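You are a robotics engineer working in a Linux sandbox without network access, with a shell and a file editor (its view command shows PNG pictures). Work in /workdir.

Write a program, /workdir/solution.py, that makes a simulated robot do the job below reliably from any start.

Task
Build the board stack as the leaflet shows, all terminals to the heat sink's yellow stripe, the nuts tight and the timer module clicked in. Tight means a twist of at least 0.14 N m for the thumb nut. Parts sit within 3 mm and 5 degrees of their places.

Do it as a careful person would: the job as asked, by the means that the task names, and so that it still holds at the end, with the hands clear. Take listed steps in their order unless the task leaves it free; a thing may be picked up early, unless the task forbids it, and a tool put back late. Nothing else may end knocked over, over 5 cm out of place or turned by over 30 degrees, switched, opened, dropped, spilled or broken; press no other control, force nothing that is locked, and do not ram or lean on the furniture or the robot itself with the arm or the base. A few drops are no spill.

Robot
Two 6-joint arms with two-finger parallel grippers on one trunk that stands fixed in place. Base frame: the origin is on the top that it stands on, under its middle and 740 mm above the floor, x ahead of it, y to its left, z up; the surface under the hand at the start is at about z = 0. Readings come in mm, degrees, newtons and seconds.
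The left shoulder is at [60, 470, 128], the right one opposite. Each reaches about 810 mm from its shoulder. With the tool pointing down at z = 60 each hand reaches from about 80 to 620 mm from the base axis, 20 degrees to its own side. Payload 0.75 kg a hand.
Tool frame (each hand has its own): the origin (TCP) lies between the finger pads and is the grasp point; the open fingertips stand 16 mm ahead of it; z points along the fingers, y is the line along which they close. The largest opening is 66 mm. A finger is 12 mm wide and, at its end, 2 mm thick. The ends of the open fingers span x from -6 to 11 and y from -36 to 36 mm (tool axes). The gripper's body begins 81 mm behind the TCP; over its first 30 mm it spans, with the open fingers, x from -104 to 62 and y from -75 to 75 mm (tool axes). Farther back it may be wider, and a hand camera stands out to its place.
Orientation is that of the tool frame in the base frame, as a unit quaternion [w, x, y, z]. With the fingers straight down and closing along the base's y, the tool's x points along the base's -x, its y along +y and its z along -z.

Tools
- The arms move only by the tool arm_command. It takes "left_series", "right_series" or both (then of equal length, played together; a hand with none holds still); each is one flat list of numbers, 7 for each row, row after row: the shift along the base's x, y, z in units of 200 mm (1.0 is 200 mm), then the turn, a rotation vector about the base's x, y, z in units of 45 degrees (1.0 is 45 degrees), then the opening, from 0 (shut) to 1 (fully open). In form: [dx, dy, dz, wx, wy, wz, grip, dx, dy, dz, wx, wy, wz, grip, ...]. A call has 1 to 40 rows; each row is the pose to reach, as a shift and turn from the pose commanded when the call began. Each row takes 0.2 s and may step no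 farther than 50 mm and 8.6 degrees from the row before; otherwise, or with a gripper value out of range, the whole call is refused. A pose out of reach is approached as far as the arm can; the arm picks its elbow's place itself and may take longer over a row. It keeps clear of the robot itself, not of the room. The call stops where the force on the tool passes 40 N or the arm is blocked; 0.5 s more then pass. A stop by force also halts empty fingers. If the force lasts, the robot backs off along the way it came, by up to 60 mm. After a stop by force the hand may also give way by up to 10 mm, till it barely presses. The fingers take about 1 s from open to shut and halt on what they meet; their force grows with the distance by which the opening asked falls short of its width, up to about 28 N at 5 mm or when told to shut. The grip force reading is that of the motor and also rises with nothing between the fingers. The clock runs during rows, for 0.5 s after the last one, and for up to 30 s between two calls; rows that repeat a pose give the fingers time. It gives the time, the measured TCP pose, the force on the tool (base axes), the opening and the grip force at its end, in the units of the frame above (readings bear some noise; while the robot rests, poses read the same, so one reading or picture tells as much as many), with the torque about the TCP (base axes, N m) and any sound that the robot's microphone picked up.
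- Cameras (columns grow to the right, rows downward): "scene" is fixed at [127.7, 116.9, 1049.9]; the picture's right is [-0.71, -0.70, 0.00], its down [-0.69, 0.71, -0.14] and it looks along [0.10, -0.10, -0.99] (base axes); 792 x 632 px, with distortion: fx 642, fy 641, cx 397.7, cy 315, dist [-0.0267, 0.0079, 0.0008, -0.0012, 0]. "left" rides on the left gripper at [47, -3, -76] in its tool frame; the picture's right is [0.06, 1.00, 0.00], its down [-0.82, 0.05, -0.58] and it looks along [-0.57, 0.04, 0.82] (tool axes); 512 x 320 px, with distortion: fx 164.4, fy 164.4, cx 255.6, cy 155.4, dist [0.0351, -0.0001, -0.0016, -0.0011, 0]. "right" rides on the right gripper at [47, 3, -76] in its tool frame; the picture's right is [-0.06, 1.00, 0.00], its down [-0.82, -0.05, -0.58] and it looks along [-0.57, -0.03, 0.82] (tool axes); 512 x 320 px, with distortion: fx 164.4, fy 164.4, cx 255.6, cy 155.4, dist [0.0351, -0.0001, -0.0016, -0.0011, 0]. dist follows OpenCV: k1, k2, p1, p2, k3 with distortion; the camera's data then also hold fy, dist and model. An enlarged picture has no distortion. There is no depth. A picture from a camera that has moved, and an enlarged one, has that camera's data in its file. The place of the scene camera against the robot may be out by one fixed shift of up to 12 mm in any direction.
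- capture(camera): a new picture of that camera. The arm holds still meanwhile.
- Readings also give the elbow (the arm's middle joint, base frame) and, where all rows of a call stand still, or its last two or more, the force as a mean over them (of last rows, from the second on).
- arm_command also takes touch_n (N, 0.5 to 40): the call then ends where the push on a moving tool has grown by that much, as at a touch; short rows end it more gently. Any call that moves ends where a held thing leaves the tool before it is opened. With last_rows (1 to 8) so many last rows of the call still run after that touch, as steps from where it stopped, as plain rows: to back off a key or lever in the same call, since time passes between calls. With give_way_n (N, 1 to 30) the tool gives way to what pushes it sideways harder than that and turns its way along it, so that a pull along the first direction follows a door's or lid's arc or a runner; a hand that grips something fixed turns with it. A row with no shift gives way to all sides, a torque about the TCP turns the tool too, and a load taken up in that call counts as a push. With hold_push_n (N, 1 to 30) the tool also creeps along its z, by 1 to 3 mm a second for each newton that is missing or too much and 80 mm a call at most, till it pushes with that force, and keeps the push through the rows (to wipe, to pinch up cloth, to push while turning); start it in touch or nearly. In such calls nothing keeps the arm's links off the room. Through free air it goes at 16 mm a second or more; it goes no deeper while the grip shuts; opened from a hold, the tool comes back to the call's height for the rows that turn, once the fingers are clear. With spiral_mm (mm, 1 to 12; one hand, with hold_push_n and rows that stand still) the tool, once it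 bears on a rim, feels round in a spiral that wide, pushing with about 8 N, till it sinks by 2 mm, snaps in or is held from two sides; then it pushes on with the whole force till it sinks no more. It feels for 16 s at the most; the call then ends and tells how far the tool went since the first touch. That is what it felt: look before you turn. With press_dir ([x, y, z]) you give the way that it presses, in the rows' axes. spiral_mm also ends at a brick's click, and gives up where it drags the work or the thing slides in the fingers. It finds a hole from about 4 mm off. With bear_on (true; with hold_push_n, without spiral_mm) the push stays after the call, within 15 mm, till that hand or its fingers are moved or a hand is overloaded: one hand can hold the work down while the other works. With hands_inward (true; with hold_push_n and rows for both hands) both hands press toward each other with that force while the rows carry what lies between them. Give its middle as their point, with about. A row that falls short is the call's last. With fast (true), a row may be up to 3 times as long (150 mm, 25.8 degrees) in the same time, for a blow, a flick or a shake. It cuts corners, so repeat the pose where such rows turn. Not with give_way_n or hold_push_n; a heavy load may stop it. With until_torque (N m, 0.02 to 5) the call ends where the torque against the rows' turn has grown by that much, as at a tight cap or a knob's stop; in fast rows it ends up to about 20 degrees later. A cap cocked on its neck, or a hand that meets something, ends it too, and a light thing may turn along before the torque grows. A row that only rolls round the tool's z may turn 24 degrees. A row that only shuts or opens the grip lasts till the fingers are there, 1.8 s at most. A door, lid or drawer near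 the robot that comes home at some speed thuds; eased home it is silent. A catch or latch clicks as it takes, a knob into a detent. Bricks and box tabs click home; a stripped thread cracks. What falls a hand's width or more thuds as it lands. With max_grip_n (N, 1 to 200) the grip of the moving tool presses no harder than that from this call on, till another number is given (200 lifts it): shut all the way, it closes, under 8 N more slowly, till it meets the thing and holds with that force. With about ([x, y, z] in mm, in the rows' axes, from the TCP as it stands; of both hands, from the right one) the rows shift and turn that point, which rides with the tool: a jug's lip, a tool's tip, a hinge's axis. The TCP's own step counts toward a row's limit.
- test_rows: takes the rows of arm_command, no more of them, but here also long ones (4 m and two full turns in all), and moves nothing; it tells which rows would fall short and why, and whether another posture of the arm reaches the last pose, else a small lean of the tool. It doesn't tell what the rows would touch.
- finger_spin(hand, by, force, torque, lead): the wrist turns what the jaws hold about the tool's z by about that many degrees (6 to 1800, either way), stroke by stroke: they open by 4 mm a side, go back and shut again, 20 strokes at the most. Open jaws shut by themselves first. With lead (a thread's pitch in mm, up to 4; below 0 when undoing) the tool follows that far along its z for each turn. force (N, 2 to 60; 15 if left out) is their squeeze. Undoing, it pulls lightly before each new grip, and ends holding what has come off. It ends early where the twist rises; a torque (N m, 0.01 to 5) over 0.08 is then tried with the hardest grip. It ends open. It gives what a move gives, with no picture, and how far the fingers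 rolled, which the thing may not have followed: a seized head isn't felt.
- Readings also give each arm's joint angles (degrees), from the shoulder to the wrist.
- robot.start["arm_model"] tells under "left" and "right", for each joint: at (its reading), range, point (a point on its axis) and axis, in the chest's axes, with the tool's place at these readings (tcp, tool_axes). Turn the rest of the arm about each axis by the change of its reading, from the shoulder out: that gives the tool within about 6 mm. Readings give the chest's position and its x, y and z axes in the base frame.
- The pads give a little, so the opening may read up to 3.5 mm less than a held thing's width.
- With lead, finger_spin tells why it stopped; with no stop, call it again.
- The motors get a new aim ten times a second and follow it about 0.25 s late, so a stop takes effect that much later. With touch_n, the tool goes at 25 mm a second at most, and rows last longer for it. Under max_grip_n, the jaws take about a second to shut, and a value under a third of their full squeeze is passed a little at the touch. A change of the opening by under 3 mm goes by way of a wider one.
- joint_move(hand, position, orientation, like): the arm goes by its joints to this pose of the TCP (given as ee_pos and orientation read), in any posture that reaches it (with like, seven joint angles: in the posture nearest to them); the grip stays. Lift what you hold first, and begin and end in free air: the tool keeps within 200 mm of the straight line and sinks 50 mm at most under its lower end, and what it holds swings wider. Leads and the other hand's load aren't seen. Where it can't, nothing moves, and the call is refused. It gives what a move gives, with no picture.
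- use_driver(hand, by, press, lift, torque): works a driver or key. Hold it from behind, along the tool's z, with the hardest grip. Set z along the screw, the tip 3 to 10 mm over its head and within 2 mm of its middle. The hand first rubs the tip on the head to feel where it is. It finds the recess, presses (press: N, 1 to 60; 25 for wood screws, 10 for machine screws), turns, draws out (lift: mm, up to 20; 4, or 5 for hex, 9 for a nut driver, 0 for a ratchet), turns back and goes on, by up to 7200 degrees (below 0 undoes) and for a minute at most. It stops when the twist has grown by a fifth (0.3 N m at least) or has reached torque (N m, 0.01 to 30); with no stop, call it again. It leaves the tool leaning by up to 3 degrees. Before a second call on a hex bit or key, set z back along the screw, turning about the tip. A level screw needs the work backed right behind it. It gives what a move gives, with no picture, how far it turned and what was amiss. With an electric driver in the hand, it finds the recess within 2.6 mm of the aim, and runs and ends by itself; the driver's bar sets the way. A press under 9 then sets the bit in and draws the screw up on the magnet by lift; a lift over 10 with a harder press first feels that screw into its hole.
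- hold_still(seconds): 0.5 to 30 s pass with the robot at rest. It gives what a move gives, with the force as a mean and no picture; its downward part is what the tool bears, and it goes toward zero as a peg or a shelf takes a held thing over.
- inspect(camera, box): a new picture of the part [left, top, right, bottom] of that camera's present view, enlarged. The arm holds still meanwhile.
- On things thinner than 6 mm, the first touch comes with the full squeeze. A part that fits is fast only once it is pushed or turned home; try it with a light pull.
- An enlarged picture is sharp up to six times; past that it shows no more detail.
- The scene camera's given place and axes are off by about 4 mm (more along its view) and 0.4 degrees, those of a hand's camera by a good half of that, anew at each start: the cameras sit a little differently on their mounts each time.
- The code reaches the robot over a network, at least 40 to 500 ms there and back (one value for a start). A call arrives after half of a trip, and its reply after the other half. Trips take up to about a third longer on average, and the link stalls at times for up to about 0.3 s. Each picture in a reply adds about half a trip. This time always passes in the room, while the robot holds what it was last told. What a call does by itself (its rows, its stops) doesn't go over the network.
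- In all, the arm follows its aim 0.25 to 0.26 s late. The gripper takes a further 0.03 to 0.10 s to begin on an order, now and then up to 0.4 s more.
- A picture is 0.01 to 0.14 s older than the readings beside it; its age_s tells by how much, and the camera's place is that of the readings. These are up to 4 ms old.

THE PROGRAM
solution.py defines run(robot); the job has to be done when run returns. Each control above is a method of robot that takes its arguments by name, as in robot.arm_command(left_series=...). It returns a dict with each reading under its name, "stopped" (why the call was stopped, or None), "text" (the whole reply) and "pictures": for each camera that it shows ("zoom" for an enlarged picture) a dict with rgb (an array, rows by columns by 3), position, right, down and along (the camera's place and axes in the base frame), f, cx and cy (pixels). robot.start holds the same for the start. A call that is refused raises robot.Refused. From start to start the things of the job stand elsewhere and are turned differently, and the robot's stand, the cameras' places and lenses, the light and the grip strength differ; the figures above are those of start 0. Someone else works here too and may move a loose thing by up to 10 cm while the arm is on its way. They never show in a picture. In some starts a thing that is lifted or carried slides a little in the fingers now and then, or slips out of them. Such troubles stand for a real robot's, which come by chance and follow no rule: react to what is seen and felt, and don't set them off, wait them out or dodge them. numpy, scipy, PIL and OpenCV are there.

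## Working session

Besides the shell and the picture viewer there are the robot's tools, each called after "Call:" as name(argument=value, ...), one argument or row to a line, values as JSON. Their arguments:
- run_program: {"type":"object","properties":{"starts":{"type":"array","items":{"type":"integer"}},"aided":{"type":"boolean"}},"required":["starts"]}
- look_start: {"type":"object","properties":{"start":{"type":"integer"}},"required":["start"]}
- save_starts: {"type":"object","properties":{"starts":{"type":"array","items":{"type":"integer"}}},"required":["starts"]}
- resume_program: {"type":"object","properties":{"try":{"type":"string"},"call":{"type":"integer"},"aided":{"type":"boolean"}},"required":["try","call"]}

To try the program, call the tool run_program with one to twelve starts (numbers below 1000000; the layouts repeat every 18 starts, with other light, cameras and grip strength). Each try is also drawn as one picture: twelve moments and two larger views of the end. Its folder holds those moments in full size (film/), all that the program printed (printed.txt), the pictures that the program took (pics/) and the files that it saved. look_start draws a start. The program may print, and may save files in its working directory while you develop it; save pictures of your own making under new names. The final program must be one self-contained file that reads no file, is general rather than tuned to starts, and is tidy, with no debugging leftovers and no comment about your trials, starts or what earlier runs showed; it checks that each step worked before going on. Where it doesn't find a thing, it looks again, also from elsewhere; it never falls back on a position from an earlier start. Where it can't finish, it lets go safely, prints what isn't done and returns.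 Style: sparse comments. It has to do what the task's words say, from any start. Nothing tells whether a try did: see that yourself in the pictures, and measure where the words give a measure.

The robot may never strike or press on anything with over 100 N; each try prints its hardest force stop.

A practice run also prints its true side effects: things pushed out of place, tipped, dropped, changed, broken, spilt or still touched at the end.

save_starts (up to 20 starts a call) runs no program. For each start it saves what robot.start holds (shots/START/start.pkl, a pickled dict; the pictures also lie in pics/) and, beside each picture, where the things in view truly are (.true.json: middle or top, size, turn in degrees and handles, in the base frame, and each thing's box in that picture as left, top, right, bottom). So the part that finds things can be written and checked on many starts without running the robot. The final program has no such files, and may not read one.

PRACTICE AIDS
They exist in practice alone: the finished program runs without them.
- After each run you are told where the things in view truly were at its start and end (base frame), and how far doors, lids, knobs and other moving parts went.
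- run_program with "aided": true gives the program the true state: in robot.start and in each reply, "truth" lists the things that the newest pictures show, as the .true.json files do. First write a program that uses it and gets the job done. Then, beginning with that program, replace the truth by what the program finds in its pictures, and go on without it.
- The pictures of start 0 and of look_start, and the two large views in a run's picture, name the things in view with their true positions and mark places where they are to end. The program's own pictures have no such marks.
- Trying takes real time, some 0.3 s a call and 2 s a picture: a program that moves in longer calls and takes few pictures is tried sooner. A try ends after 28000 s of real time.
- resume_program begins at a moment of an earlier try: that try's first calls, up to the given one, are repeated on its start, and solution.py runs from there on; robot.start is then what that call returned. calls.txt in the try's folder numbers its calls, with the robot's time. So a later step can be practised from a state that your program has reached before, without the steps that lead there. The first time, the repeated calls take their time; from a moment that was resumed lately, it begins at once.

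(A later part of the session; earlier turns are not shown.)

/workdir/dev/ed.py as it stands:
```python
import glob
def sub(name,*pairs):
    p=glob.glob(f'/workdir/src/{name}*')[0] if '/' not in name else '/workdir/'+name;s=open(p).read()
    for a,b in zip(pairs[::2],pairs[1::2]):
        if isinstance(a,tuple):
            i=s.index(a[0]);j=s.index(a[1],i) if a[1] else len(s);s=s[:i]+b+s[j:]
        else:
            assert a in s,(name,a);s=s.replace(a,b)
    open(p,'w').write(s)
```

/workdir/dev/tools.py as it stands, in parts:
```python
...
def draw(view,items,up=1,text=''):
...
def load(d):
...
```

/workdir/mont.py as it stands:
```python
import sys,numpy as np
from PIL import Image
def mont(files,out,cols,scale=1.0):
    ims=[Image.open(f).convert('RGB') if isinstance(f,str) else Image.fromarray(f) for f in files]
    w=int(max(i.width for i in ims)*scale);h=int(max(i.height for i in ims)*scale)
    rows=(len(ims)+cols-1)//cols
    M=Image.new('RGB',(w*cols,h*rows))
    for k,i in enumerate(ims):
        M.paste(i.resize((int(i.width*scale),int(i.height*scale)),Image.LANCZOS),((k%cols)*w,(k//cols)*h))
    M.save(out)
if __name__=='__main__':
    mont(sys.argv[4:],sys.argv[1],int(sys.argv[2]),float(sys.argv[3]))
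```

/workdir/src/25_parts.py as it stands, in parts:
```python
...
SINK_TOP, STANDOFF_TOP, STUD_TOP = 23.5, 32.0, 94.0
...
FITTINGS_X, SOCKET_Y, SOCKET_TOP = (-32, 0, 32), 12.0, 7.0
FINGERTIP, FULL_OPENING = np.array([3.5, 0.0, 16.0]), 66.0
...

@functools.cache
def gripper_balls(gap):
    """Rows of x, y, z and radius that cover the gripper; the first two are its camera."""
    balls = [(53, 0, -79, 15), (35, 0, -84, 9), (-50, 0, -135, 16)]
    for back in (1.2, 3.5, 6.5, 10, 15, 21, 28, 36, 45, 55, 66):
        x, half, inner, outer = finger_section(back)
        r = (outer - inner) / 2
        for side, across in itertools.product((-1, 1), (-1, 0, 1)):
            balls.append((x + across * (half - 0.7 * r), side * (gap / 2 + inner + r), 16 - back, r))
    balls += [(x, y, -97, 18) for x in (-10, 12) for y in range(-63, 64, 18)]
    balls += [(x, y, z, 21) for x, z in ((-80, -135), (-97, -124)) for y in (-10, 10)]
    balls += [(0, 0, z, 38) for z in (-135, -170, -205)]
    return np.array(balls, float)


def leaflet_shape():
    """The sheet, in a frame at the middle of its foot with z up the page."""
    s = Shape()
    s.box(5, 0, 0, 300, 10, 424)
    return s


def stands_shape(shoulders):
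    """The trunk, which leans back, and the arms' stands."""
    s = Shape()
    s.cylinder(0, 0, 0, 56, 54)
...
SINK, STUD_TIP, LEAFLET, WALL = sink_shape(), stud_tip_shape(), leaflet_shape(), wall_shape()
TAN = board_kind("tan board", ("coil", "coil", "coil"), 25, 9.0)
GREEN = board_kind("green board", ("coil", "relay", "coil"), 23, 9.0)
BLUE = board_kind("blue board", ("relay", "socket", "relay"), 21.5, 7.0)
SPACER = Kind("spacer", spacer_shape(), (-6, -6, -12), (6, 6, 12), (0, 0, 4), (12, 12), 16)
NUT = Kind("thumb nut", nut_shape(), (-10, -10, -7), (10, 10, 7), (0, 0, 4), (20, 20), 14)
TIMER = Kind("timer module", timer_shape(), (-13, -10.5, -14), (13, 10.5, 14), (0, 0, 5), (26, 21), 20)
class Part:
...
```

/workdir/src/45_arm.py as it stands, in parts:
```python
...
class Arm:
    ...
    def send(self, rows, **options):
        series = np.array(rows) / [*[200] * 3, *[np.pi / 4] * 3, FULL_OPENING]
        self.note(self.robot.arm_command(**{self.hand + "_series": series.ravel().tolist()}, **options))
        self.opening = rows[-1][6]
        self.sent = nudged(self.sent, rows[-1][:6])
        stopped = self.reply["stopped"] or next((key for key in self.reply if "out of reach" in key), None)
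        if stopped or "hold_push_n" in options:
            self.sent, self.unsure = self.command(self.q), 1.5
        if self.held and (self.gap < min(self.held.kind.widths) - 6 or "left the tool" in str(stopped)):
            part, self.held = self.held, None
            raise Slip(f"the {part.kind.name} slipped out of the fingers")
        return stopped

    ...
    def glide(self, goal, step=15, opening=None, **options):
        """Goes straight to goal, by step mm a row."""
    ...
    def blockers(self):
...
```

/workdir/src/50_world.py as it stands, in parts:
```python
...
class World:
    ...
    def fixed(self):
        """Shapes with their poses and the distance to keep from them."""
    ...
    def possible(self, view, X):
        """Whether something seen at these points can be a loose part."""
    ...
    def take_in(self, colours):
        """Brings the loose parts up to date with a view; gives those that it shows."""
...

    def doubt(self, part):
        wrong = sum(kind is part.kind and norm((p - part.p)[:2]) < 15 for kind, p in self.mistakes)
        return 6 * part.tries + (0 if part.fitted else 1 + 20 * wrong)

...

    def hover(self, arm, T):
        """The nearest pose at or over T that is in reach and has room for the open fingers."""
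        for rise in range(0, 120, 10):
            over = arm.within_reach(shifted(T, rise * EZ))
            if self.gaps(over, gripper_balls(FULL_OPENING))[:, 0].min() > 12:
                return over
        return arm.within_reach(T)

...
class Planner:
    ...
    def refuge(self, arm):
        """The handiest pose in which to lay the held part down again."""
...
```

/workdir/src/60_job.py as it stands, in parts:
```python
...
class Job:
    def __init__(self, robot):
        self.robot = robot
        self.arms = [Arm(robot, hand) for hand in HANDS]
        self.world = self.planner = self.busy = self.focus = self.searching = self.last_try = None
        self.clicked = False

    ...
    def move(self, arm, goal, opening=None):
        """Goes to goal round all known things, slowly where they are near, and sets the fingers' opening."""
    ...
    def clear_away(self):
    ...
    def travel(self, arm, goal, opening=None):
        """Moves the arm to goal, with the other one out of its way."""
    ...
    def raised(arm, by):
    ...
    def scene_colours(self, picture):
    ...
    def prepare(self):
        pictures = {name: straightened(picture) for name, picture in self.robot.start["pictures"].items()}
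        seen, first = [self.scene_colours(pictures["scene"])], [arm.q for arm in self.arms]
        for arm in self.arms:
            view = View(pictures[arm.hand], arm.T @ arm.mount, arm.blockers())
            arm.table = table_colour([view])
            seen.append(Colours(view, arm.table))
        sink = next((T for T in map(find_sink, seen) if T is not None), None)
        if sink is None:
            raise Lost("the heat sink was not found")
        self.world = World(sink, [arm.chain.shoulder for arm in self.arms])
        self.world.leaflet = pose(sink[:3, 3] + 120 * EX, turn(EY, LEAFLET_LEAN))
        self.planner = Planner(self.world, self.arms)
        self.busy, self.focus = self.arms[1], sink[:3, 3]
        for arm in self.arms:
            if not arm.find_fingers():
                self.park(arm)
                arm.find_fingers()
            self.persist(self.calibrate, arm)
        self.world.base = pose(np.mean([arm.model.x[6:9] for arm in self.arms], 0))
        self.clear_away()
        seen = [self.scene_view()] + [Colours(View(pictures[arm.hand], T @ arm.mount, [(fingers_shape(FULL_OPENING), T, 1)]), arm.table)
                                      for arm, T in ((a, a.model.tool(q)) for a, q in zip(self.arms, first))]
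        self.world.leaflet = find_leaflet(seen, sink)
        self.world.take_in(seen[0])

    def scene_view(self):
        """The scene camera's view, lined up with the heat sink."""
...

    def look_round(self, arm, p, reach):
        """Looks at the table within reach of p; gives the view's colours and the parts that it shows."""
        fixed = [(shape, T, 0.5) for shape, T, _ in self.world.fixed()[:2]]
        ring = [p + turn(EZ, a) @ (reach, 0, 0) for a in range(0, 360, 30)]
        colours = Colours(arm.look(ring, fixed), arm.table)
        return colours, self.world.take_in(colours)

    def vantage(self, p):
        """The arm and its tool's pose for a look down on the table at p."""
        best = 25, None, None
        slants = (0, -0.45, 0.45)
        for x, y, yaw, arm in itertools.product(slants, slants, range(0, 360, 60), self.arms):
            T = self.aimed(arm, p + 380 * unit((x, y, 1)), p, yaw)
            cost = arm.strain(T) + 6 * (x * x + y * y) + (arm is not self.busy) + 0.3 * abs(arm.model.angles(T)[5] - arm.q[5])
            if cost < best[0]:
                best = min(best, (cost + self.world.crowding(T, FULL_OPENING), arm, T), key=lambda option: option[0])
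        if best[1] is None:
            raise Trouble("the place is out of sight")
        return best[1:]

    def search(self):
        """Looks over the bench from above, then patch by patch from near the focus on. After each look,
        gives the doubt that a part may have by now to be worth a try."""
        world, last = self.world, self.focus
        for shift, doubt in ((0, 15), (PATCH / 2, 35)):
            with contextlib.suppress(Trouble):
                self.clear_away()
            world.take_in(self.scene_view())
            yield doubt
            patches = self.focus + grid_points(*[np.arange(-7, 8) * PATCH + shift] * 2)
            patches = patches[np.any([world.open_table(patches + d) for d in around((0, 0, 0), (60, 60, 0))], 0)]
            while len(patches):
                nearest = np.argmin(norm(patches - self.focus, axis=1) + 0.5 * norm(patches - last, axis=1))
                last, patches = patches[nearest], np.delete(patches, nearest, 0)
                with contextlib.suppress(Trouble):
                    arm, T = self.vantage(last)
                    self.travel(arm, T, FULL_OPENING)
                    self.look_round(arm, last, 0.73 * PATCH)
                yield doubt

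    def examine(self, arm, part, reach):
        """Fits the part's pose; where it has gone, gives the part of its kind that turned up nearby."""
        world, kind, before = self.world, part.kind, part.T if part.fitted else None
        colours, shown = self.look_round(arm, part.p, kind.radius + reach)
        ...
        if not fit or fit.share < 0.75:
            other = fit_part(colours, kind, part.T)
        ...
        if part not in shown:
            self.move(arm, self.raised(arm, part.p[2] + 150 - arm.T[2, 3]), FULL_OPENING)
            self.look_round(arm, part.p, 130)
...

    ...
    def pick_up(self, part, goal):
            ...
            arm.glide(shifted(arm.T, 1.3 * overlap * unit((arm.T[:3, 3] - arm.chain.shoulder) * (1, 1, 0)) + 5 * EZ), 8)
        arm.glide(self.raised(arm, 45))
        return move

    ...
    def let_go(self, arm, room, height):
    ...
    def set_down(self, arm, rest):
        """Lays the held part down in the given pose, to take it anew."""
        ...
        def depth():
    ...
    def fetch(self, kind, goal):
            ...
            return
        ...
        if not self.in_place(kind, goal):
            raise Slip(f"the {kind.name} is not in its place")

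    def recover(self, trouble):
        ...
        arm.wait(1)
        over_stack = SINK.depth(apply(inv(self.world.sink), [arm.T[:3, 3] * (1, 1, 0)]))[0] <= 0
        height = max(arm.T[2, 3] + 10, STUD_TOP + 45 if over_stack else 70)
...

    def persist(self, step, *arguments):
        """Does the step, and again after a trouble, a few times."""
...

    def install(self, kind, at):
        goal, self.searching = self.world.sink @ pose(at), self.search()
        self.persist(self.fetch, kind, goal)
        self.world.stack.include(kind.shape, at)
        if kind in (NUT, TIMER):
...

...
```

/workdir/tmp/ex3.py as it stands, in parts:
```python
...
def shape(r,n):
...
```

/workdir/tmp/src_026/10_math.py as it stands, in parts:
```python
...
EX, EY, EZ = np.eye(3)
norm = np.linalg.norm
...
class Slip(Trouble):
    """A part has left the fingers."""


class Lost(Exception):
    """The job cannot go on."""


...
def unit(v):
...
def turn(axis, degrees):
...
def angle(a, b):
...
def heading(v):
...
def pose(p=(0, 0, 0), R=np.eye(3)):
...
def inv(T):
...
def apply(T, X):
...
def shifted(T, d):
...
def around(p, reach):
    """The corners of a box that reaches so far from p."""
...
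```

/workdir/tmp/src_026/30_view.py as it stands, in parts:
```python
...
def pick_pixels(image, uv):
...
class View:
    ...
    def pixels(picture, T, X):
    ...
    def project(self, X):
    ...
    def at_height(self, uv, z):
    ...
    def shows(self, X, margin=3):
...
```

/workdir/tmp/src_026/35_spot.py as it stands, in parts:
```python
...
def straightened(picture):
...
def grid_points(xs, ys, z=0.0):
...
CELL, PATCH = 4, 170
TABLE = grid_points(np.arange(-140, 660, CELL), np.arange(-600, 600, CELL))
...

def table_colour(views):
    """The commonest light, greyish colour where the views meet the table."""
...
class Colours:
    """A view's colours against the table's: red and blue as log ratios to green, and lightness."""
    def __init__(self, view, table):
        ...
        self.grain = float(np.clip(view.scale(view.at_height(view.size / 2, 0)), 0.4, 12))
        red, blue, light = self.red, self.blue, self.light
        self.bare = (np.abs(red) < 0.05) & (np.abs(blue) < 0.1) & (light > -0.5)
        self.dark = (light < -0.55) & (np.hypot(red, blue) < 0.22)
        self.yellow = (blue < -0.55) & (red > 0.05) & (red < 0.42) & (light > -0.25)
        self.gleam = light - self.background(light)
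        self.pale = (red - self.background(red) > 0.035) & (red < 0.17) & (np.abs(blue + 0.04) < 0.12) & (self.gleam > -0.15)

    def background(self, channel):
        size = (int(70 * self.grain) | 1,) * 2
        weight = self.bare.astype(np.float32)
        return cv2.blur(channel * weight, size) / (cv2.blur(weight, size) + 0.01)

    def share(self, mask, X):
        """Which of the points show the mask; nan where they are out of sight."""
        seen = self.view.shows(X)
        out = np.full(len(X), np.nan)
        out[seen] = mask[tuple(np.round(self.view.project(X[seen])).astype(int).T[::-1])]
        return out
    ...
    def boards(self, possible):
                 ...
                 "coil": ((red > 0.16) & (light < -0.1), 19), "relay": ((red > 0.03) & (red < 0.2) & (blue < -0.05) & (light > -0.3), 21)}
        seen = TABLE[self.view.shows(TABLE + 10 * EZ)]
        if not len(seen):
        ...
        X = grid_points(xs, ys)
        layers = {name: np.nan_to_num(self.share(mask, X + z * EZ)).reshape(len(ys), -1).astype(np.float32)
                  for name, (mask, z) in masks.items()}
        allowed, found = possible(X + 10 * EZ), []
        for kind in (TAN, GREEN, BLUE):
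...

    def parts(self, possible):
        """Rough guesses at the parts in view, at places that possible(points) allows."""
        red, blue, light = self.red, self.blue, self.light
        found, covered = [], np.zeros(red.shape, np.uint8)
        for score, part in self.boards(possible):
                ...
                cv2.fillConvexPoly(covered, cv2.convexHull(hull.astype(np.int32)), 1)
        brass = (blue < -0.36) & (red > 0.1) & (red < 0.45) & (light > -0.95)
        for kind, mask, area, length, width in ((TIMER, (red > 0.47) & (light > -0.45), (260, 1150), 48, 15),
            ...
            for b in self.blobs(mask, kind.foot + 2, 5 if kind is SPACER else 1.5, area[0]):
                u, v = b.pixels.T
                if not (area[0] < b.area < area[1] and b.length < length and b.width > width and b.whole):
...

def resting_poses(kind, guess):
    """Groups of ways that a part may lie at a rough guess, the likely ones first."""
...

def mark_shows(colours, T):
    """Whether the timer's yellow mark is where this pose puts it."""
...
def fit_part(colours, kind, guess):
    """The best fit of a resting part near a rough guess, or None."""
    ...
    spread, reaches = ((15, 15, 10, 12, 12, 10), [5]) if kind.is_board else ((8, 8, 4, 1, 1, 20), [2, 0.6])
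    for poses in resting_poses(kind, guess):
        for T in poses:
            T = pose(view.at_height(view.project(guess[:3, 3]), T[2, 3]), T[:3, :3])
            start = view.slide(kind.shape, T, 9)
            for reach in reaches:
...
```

```bash
cd /workdir; cat src/30_view.py; cat > tmp/df.py <<'E'
import sys,re; sys.path.insert(0,'dev')
from tools import *
ims=[]
for run,ks in (('026_start35',(0,1)),('026_start23',(0,1))):
    LOG,_,_=pickle.load(open(f'runs/{run}/log.pkl','rb'))
    C=[Job.scene_colours(None,straightened(r['pictures']['scene'])) for n,k,r in LOG if n=='capture']
    a,b=C[ks[0]],C[ks[1]]
    ch=norm([a.red-b.red,a.blue-b.blue,a.light-b.light],axis=0)
    print(np.percentile(ch[a.bare],[50,90,99]),np.percentile(ch[~a.bare&~a.dark],[50,90,99]),np.median(a.light-b.light))
    im=b.view.rgb.copy();im[(ch>0.15)]=(255,0,0);im[(ch>0.15)&~b.bare&~b.dark]=(255,255,0);ims.append(im)
mont(ims,'tmp/a.png',2,0.8)
E
python3 tmp/df.py
```

```text
# ---------------------------------------------------------------- pictures

def camera_pose(picture):
    R = np.array([picture["right"], picture["down"], picture["along"]]).T
    return pose(picture["position"], Rotation.from_matrix(R).as_matrix())


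def pick_pixels(image, uv):
    uv = uv.astype(np.float32)
    return cv2.remap(image, uv[..., 0], uv[..., 1], cv2.INTER_LINEAR, borderMode=cv2.BORDER_REPLICATE)


class View:
    """An undistorted picture, the camera's pose T and the things known to stand in the way."""

    def __init__(self, picture, T, blockers=()):
        self.picture, self.rgb = picture, np.asarray(picture["rgb"])
        self.f, self.centre = picture["f"], np.array([picture["cx"], picture["cy"]])
        self.T, self.blockers = T, list(blockers)
        self.size = np.array(self.rgb.shape[1::-1])
        level = cv2.GaussianBlur(self.rgb.astype(np.float32), (0, 0), 0.8) / 120
        grey = level.mean(2, keepdims=True)
        self.tones = np.dstack([grey, 1.5 * (level - grey)])

    @staticmethod
    def pixels(picture, T, X):
        P = apply(inv(T), X)
        return P[..., :2] / np.maximum(P[..., 2:], 1) * picture["f"] + (picture["cx"], picture["cy"])

    def project(self, X):
        return self.pixels(self.picture, self.T, X)

    def rays(self, uv):
        xy = (np.asarray(uv, float) - self.centre) / self.f
        return unit(np.concatenate([xy, np.ones_like(xy[..., :1])], -1) @ self.T[:3, :3].T)

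    def at_height(self, uv, z):
        d = self.rays(uv)
        return self.T[:3, 3] + d * (z - self.T[2, 3]) / np.minimum(d[..., 2:], -1e-3)

    def scale(self, p):
        """Pixels to the mm at p."""
        return self.f / max(apply(inv(self.T), p)[2], 1)

    def shows(self, X, margin=3):
        X = np.atleast_2d(X)
        uv = self.project(X)
        seen = ((uv > margin) & (uv < self.size - 1 - margin)).all(1)
        for shape, T, grow in self.blockers:
            seen[seen] = ~shape.hides(apply(inv(T), X[seen]), apply(inv(T), self.T[:3, 3]), grow)
        return seen

    def outline(self, shape, T):
        """The visible edge samples: their numbers, points, pixels, outward normals and tones."""
        eye = apply(inv(T), self.T[:3, 3])
        S = shape.samples(eye)
        sight = unit(eye - S[:, :3])
        facing = ((sight * S[:, 10:]).sum(1) >= 0) & (np.abs((sight * S[:, 3:6]).sum(1)) < 0.992)
        index = np.flatnonzero(facing & self.shows(apply(T, S[:, :3])))
        index = index[~shape.hides(S[index, :3], eye)]
        S = S[index]
        X = apply(T, S[:, :3])
        uv = self.project(X)
        normal = unit(self.project(X + 0.01 * S[:, 3:6] @ T[:3, :3].T) - uv)[:, ::-1] * (1, -1)
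        out = self.project(X + 0.01 * S[:, 6:9] @ T[:3, :3].T) - uv
        normal *= np.where((normal * out).sum(1) < 0, -1, 1)[:, None]
        return index, X, uv, normal, S[:, 9]

    def contrast(self, uv, normal, tone, half=1.0):
        """Strength of an edge across the normals at the pixels uv[sample, candidate]."""
        n = half * normal[:, None]
        step = pick_pixels(self.tones, uv - n) - pick_pixels(self.tones, uv + n)
        return norm(step, axis=2) * (step[..., 0] * tone[:, None] >= 0)

    def find_edges(self, uv, normal, tone, reach):
        """For each sample, how far along its normal the likeliest edge lies, and its strength."""
        s = np.arange(-np.ceil(reach) - 1, np.ceil(reach) + 1.1, 0.5)
        g = self.contrast(uv[:, None] + s[:, None] * normal[:, None], normal, tone)
        peak = (g[:, 1:-1] >= g[:, :-2]) & (g[:, 1:-1] > g[:, 2:]) & (g[:, 1:-1] > 0.025)
        score = peak * g[:, 1:-1] / (g[:, 1:-1] + 0.1) * np.exp(-0.7 * (s[1:-1] / reach) ** 2)
        i, k = np.arange(len(uv)), score.argmax(1) + 1
        a, b, c = g[i, k - 1], g[i, k], g[i, k + 1]
        fine = np.clip(0.25 * (a - c) / np.minimum(a - 2 * b + c, -1e-9), -0.25, 0.25)
        return s[k] + fine, b * peak[i, k - 1]

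    def slide(self, shape, T, reach):
        """T shifted across the view, by up to reach mm, to where the outline matches best."""
        _, X, uv, normal, tone = self.outline(shape, T)
        if len(X) < 8:
            return T
        scale = self.f / apply(inv(self.T), X)[:, 2]
        step = max(1.5 / np.median(scale), reach / 16)
        g = np.arange(-reach, reach + step / 2, step)
        moves = np.stack(np.meshgrid(g, g), -1).reshape(-1, 2)
        at = uv[:, None] + scale[:, None, None] * moves
        half = max(1.0, 0.7 * step * np.median(scale))
        across = self.contrast(at, normal, tone, half)
        along = self.contrast(at, normal[:, ::-1] * (1, -1), 0 * tone, half)
        g = np.maximum(across - along, 0)
        score = (g / (g + 0.1)).mean(0) * (1 - 0.08 * (moves ** 2).sum(1) / reach ** 2)
        return shifted(T, self.T[:3, :2] @ moves[score.argmax()])


class Fit:
    """A shape's pose fitted to its edges in some views.

    spread is how far the pose may lie from the guess: three shifts (mm) and three turns
    (degrees), along the given axes. share is the part of the outline that found an edge."""

    def __init__(self, views, shape, guess, spread, reach=2.0, start=None, axes=np.eye(3)):
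        self.T = guess if start is None else start
        weight = np.kron(np.eye(2), axes.T) / np.r_[spread[:3], np.radians(spread[3:])][:, None]
        prior = weight.T @ weight
        self.info, self.share, self.count = prior, 0.0, 0
        for fraction in (1, 0.7, 0.5, 0.3, 0.2, 0.1, 0, 0):
            rows = [r for r in (self.match(v, shape, reach * fraction) for v in views) if r]
            if not rows:
                return
            J, miss, strength, window = (np.concatenate(c) for c in zip(*rows))
            pull, x = offset(guess, self.T), np.zeros(6)
            for _ in range(4):
                left = miss - J @ x
                w = strength / (strength + 0.08) / (1 + (left / (0.3 * window)) ** 2) ** 2 / (0.45 * window) ** 2
                self.info = J.T @ (w[:, None] * J) + prior
                x = np.linalg.solve(self.info, J.T @ (w * miss) + prior @ pull)
            self.T = nudged(self.T, x)
        good = (strength > 0.035) & (np.abs(miss - J @ x) < 0.45 * window)
        self.count, self.share = int(good.sum()), float(good.mean())

    def match(self, view, shape, reach):
        _, X, uv, normal, tone = view.outline(shape, self.T)
        if len(X) < 6:
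            return None
        P = apply(inv(view.T), X)
        window = max(2.2, max(reach, shape.slack) * view.f / np.median(P[:, 2]))
        miss, strength = view.find_edges(uv, normal, tone, window)
        g = np.c_[normal, -(normal * P[:, :2]).sum(1) / P[:, 2]] * view.f / P[:, 2:] @ view.T[:3, :3].T
        return np.c_[g, np.cross(X - self.T[:3, 3], g)], miss, strength, np.full(len(X), window)

[0.01 0.02 0.22] [0.01 0.02 0.66] 0.0006962912
[0.01 0.02 0.51] [0.01 0.02 0.62] 0.0012766793
```

View /workdir/tmp/a.png

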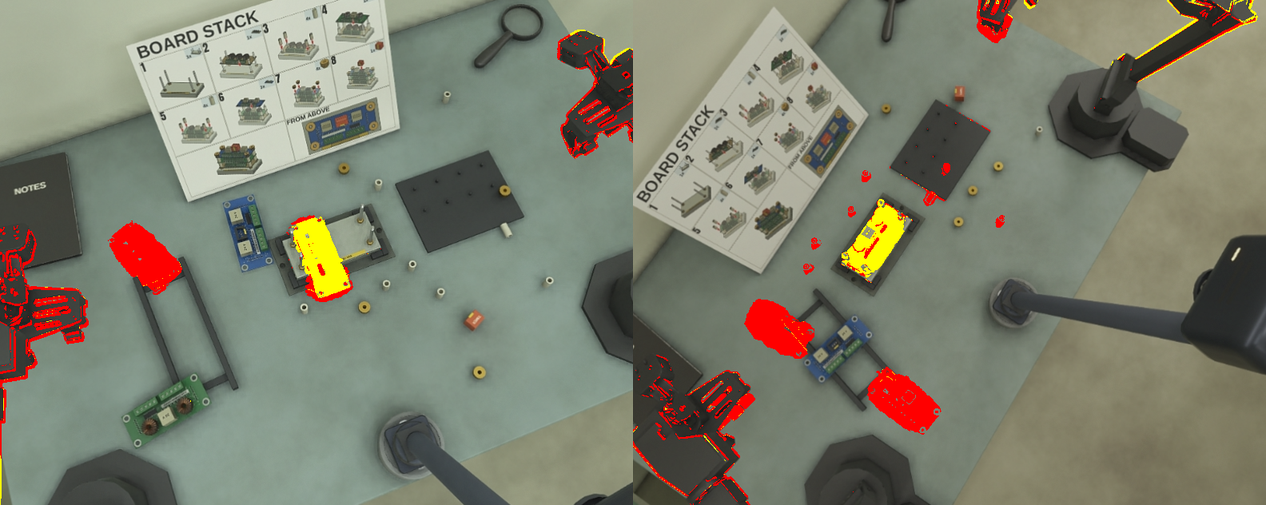

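```bash
cd /workdir; python3 - <<'E'
import sys; sys.path.insert(0,'dev')
from ed import sub
sub('35',
('@functools.cache\ndef board_pattern','def table_colour'),
'''@functools.cache
def board_patches(kind, step):
    """Points on a board's bare ends, terminals and fittings by the name of their colour, and points round it."""
    def points(z, *patches):
        return np.vstack([grid_points(*(np.linspace(c - r, c + r, int(2 * r / step) + 1) for c, r in ((x, w), (y, h))), z)
                          for x, y, w, h in patches])

    patches = {kind: points(0, (-59, 0, 9, 24), (59, 0, 9, 24)), "terminals": points(11, (0, -20, 42, 5))}
    for name in {"coil", "relay"} & set(kind.fittings):
        patches[name] = points(15, *[(x, 12, 9, 9) for x, f in zip(FITTINGS_X, kind.fittings) if f == name])
    return patches, points(0, (-82, 0, 6, 25), (82, 0, 6, 25), (0, 42, 60, 4), (0, -44, 60, 4))


@functools.cache
def board_pattern(kind, yaw):
    """Kernels that weigh a plan view for each of the board's colours."""
    def kernel(X):
        x, y, _ = turn(EZ, yaw) @ X.T
        return (np.histogram2d(y, x, [np.arange(-25.5, 26) * CELL] * 2)[0] / len(X)).astype(np.float32)

    patches, rim = board_patches(kind, 1)
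    return [(name, kernel(X) - kernel(rim)) for name, X in patches.items()]


''',
"        self.pale = (red - self.background(red) > 0.035) & (red < 0.17) & (np.abs(blue + 0.04) < 0.12) & (self.gleam > -0.15)\n",
'''        self.pale = (red - self.background(red) > 0.035) & (red < 0.17) & (np.abs(blue + 0.04) < 0.12) & (self.gleam > -0.15)
        green = (red < -0.12) & (blue < -0.12) & (light > -1.2)
        self.masks = {TAN: (red > 0.11) & (red < 0.36) & (blue < -0.1) & (blue > -0.55) & (light > -0.6),
                      GREEN: green,
                      BLUE: (blue > 0.2) & (red < 0) & (light > -0.5),
                      "terminals": green,
                      "coil": (red > 0.16) & (light < -0.1),
                      "relay": (red > 0.03) & (red < 0.2) & (blue < -0.05) & (light > -0.3),
                      SPACER: self.pale,
                      NUT: (blue < -0.36) & (red > 0.1) & (red < 0.45) & (light > -0.95),
                      TIMER: (red > 0.47) & (light > -0.45)}
''',
('        red, blue, light = self.red, self.blue, self.light\n        green = (red < -0.12) & (blue < -0.12) & (light > -1.2)\n        masks','        seen = TABLE[self.view'),'',
('        layers = {name: np.nan','        allowed, found'),
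'''        layers = {name: np.nan_to_num(self.share(self.masks[name], X + z * EZ)).reshape(len(ys), -1).astype(np.float32)
                  for name, z in ((TAN, 8), (GREEN, 8), (BLUE, 10), ("terminals", 16), ("coil", 19), ("relay", 21))}
''',
('    def parts(self, possible):','        found, covered'),
'''    def board_poses(self, kind, guess):
        """Poses near the guess, however turned, that best match the board's colours: a search by trial and refinement."""
        patches, rim = board_patches(kind, 7)
        blur = 2 * self.view.scale(guess)
        layers = {name: cv2.GaussianBlur(self.masks[name].astype(np.float32), (0, 0), blur) for name in patches}
        spread, chance = np.r_[15, 15, 25, np.radians([30, 30, 30])], np.random.default_rng(0)
        for yaw in range(0, 360, 60):
            best = np.zeros((1, 6))
            for scale in 0.68 ** np.arange(8):
                x = best[chance.integers(len(best), size=700)] + scale * spread * chance.normal(size=(700, 6))
                p, R = guess + x[:, :3] @ self.view.T[:3, :3].T, Rotation.from_rotvec(x[:, 3:]).as_matrix() @ turn(EZ, yaw)
                outside, *inside = (self.view.project(X @ R.transpose(0, 2, 1) + p[:, None]) for X in (rim, *patches.values()))
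                score = sum(pick_pixels(layer, uv).mean(1) - pick_pixels(layer, outside).mean(1) / 2
                            for layer, uv in zip(layers.values(), inside))
                best = x[np.argsort(-score)[:20]]
            yield score.max(), [pose(p[i], R[i]) for i in np.argsort(-score)[:8]]

    def newcomers(self, before, kind):
        """Where something that may be of this kind has turned up since the view before."""
        change = norm([self.red - before.red, self.blue - before.blue, self.light - before.light], axis=0)
        mask = (change > 0.1) & (~(self.bare | self.dark) if kind.is_board else self.masks[kind])
        blobs = self.blobs(cv2.medianBlur(mask.astype(np.uint8), 3), 0, kind.radius / 4)
        return [b.p for b in blobs if 0.15 < b.area / kind.radius ** 2 < 4 and b.length < 3 * kind.radius]

    def parts(self, possible):
        """Rough guesses at the parts in view, at places that possible(points) allows."""
''',
"np.zeros(red.shape, np.uint8)","np.zeros(self.red.shape, np.uint8)",
('        brass = (blue < -0.36)','                u, v = b.pixels.T'),
'''        for kind, area, length, width in ((TIMER, (260, 1150), 48, 15), (NUT, (130, 520), 31, 11), (SPACER, (45, 430), 36, 7)):
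            for b in self.blobs(self.masks[kind], kind.foot + 2, 5 if kind is SPACER else 1.5, area[0]):
''',
('def resting_poses(kind, guess):','def mark_shows'),
'''def resting_poses(colours, kind, guess):
    """Groups of ways that a part may lie at a rough guess, the likely ones first."""
    def turned(R, z, yaws):
        return [pose((*guess[:2, 3], floor + z), turn(EZ, yaw) @ R) for yaw in yaws]

    floor = guess[2, 3] - kind.foot - 2
    floor *= floor > 12 + 12 * kind.is_board
    if kind.is_board:
        tilts = [(EZ, 0, 2), (EZ, 0, 16)] + [(a, s * d, 11) for a, d in ((EX, 17), (EY, 8), (EX + EY, 8), (EX - EY, 8))
                                             for s in (-1, 1)]
        for yaw in heading(guess[:3, 0]) + np.array([0, 7, -7]):
            yield [T for axis, tilt, z in tilts for T in turned(turn(axis, tilt), z, [yaw])]
        for _, poses in sorted(colours.board_poses(kind, guess[:3, 3]), key=lambda found: -found[0]):
            yield poses
    elif kind is SPACER:
        yield turned(np.eye(3), 12, [0]) + turned(np.eye(3), 18, [0])
        yield [T for z in (6, 12) for T in turned(turn(EY, 90), z, range(0, 180, 20))]
        yield [T for tilt in (30, 60) for T in turned(turn(EY, tilt), 13, range(0, 360, 24))]
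    elif kind is NUT:
        yield turned(np.eye(3), 9, [0]) + turned(turn(EY, 180), 9, [0])
        for tilts in ((50, 90), (25, 120, 150)):
            yield [T for tilt in tilts for T in turned(turn(EY, tilt), 10, range(0, 360, 24))]
    else:
        sides = ((EX, 90, 10.5), (EX, -90, 10.5), (EY, 90, 13), (EY, -90, 13), (EX, 180, 14))
        yield turned(np.eye(3), 14, range(0, 360, 20))
        yield [T for axis, tilt, z in sides for T in turned(turn(axis, tilt), z, range(0, 360, 30))]


''',
"    for poses in resting_poses(kind, guess):\n        for T in poses:\n            T = pose(view.at_height(view.project(guess[:3, 3]), T[2, 3]), T[:3, :3])\n",
"    for poses in resting_poses(colours, kind, guess):\n        for T in poses:\n",
"return [pose((*guess[:2, 3], floor + z), turn(EZ, yaw) @ R) for yaw in yaws]",
"return [pose(colours.view.at_height(pixel, floor + z), turn(EZ, yaw) @ R) for yaw in yaws]",
"    floor = guess[2, 3] - kind.foot - 2\n","    pixel, floor = colours.view.project(guess[:3, 3]), guess[2, 3] - kind.foot - 2\n",
)
sub('50',
"    def doubt(self, part):",
'''    def landing(self, view, p):
        """Where the view's line of sight to the table at p first comes down on something."""
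        X = np.array([view.at_height(view.project(p), z) for z in range(120, 0, -3)])
        things = [f[:2] for f in self.fixed()[:2]] + [(part.kind.shape, part.T) for part in self.parts if part.kind.is_board]
        touches = np.any([shape.depth(apply(inv(T), X)) < 1.5 for shape, T in things], 0)
        return X[touches.argmax()] if touches.any() else p

    def doubt(self, part):''')
sub('60',
"self.world = self.planner = self.busy = self.focus = self.searching = self.last_try = None",
"self.world = self.planner = self.busy = self.focus = self.searching = self.last_try = self.overview = None",
"    def look_round(self, arm, p, reach):",
'''    def survey(self):
        """Looks over the bench from above with the arms out of the way."""
        with contextlib.suppress(Trouble):
            self.clear_away()
        self.overview = self.scene_view()
        self.world.take_in(self.overview)

    def find_fallen(self, kind):
        """Looks at what has turned up since the last survey, from the focus on, till a part of this kind shows."""
        before = self.overview
        self.survey()
        view, news = self.overview.view, self.overview.newcomers(before, kind)
        for p in sorted(news, key=lambda p: norm(p - self.focus))[:3]:
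            p = view.at_height(view.project(p), self.world.landing(view, p)[2] + kind.foot + 2)
            for distance in (280, 360) if kind.is_board else (170, 220):
                with contextlib.suppress(Trouble):
                    arm, T = self.vantage(p, distance)
                    self.travel(arm, T, FULL_OPENING)
                    self.examine(arm, Part(kind, pose(p)), 25)
                    return

    def look_round(self, arm, p, reach):''',
"    def vantage(self, p):","    def vantage(self, p, distance):",
"p + 380 * unit((x, y, 1))","p + distance * unit((x, y, 1))",
"self.vantage(last)","self.vantage(last, 380)",
'''            with contextlib.suppress(Trouble):
                self.clear_away()
            world.take_in(self.scene_view())
            yield doubt
''','''            self.survey()
            yield doubt
''',
"        self.world.take_in(seen[0])\n","",
"            self.move(arm, self.raised(arm, part.p[2] + 150 - arm.T[2, 3]), FULL_OPENING)",
"            self.move(arm, self.raised(arm, max(part.p[2] + 150 - arm.T[2, 3], 0)), FULL_OPENING)",
"        arm.glide(self.raised(arm, 45))\n",
"        arm.glide(self.raised(arm, max(45, self.world.headroom(apply(part.home, kind.hull)))))\n",
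('        over_stack = SINK.depth','    def persist'),
'''        height = max(arm.T[2, 3] + max(10, self.world.headroom(around(arm.T[:3, 3], 25))), 70)
        if arm.held:
            arm.glide(shifted(arm.T, (height - arm.T[2, 3]) * EZ))
            self.set_down(arm, self.planner.refuge(arm))
        elif arm.T[2, 3] < 170:
            self.let_go(arm, 12, height)
        if isinstance(trouble, Slip):
            self.focus, self.searching = arm.T[:3, 3] * (1, 1, 0), self.search()
            self.find_fallen(trouble.kind)

''',
'raise Slip(f"the {kind.name} is not in its place")','raise Slip(kind)',
"        goal, self.searching = self.world.sink @ pose(at), self.search()\n","        goal, self.searching = self.world.sink @ pose(at), self.search()\n        self.survey()\n")
sub('50',"    def hover(self, arm, T):",
'''    def headroom(self, X):
        """How far these points must rise to clear the studs, if they are over the heat sink."""
        over = SINK.depth(apply(inv(self.sink), X * (1, 1, 0))) < 5
        return STUD_TOP + 20 - X[:, 2].min() if over.any() else 0

    def hover(self, arm, T):''')
sub('45','raise Slip(f"the {part.kind.name} slipped out of the fingers")','raise Slip(part.kind)')
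sub('10','''    """A part has left the fingers."""
''','''    """A part has left the fingers."""

    def __init__(self, kind):
        super().__init__(f"the {kind.name} has fallen")
        self.kind = kind
''')
E
cat > tmp/t3.py <<'E'
import sys,re,time; sys.path.insert(0,'dev')
from tools import *
LOG,V,st=load('026_start35')
C=[Job.scene_colours(None,straightened(r['pictures']['scene'])) for n,k,r in LOG if n=='capture']
print(C[1].newcomers(C[0],TAN),C[1].newcomers(C[0],SPACER),C[1].newcomers(C[0],NUT))
ims=[]
for k in (43,53,55,57,59,61):
    v=V[k];v.blockers.append((SINK,st['sink'],.5));c=Colours(v,v.m['table']);t=time.time()
    f=fit_part(c,TAN,pose((345,5,50)))
    print(k,f and (f.share,f.count,f.T[:3,3],heading(f.T[:3,0]),angle(f.T[:3,2],EZ)),time.time()-t)
    ims.append(draw(v,[(TAN.shape,f.T)] if f else []))
mont(ims,'tmp/a.png',3,0.8)
E
python3 tmp/t3.py
```

```text
[array([346.54,   8.34,   0.  ])] [array([ 605.3, -639.1,    0. ]), array([414.98, -13.55,   0.  ]), array([417.62,  29.87,   0.  ]), array([375.93,  41.44,   0.  ]), array([283.62, -14.7 ,   0.  ]), array([282.78,  29.51,   0.  ])] [array([328.25, -24.72,   0.  ])]
43 (0.8918918918918919, 66, array([339.64,  11.51,  22.72]), np.float64(-0.6991478993702588), np.float64(176.05590791881343)) 1.011167287826538
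53 (0.625, 30, array([353.17,   8.39,  18.13]), np.float64(-2.6989814165731603), np.float64(174.27241811756076)) 1.6590487957000732
55 (0.75, 33, array([322.11,  17.05,  45.96]), np.float64(-4.100483000997563), np.float64(133.2469027587921)) 1.641958475112915
57 (0.8846153846153846, 184, array([339.38,  12.34,  25.26]), np.float64(179.27864431815271), np.float64(0.19356630889885137)) 1.0976288318634033
59 (0.9182389937106918, 146, array([340.44,  12.8 ,  24.94]), np.float64(179.21240262158042), np.float64(1.0070201898055355)) 0.9181139469146729
61 (0.8481012658227848, 67, array([337.27,   8.99,  40.02]), np.float64(-0.9612401533304493), np.float64(7.115134528494488)) 0.16440081596374512
```

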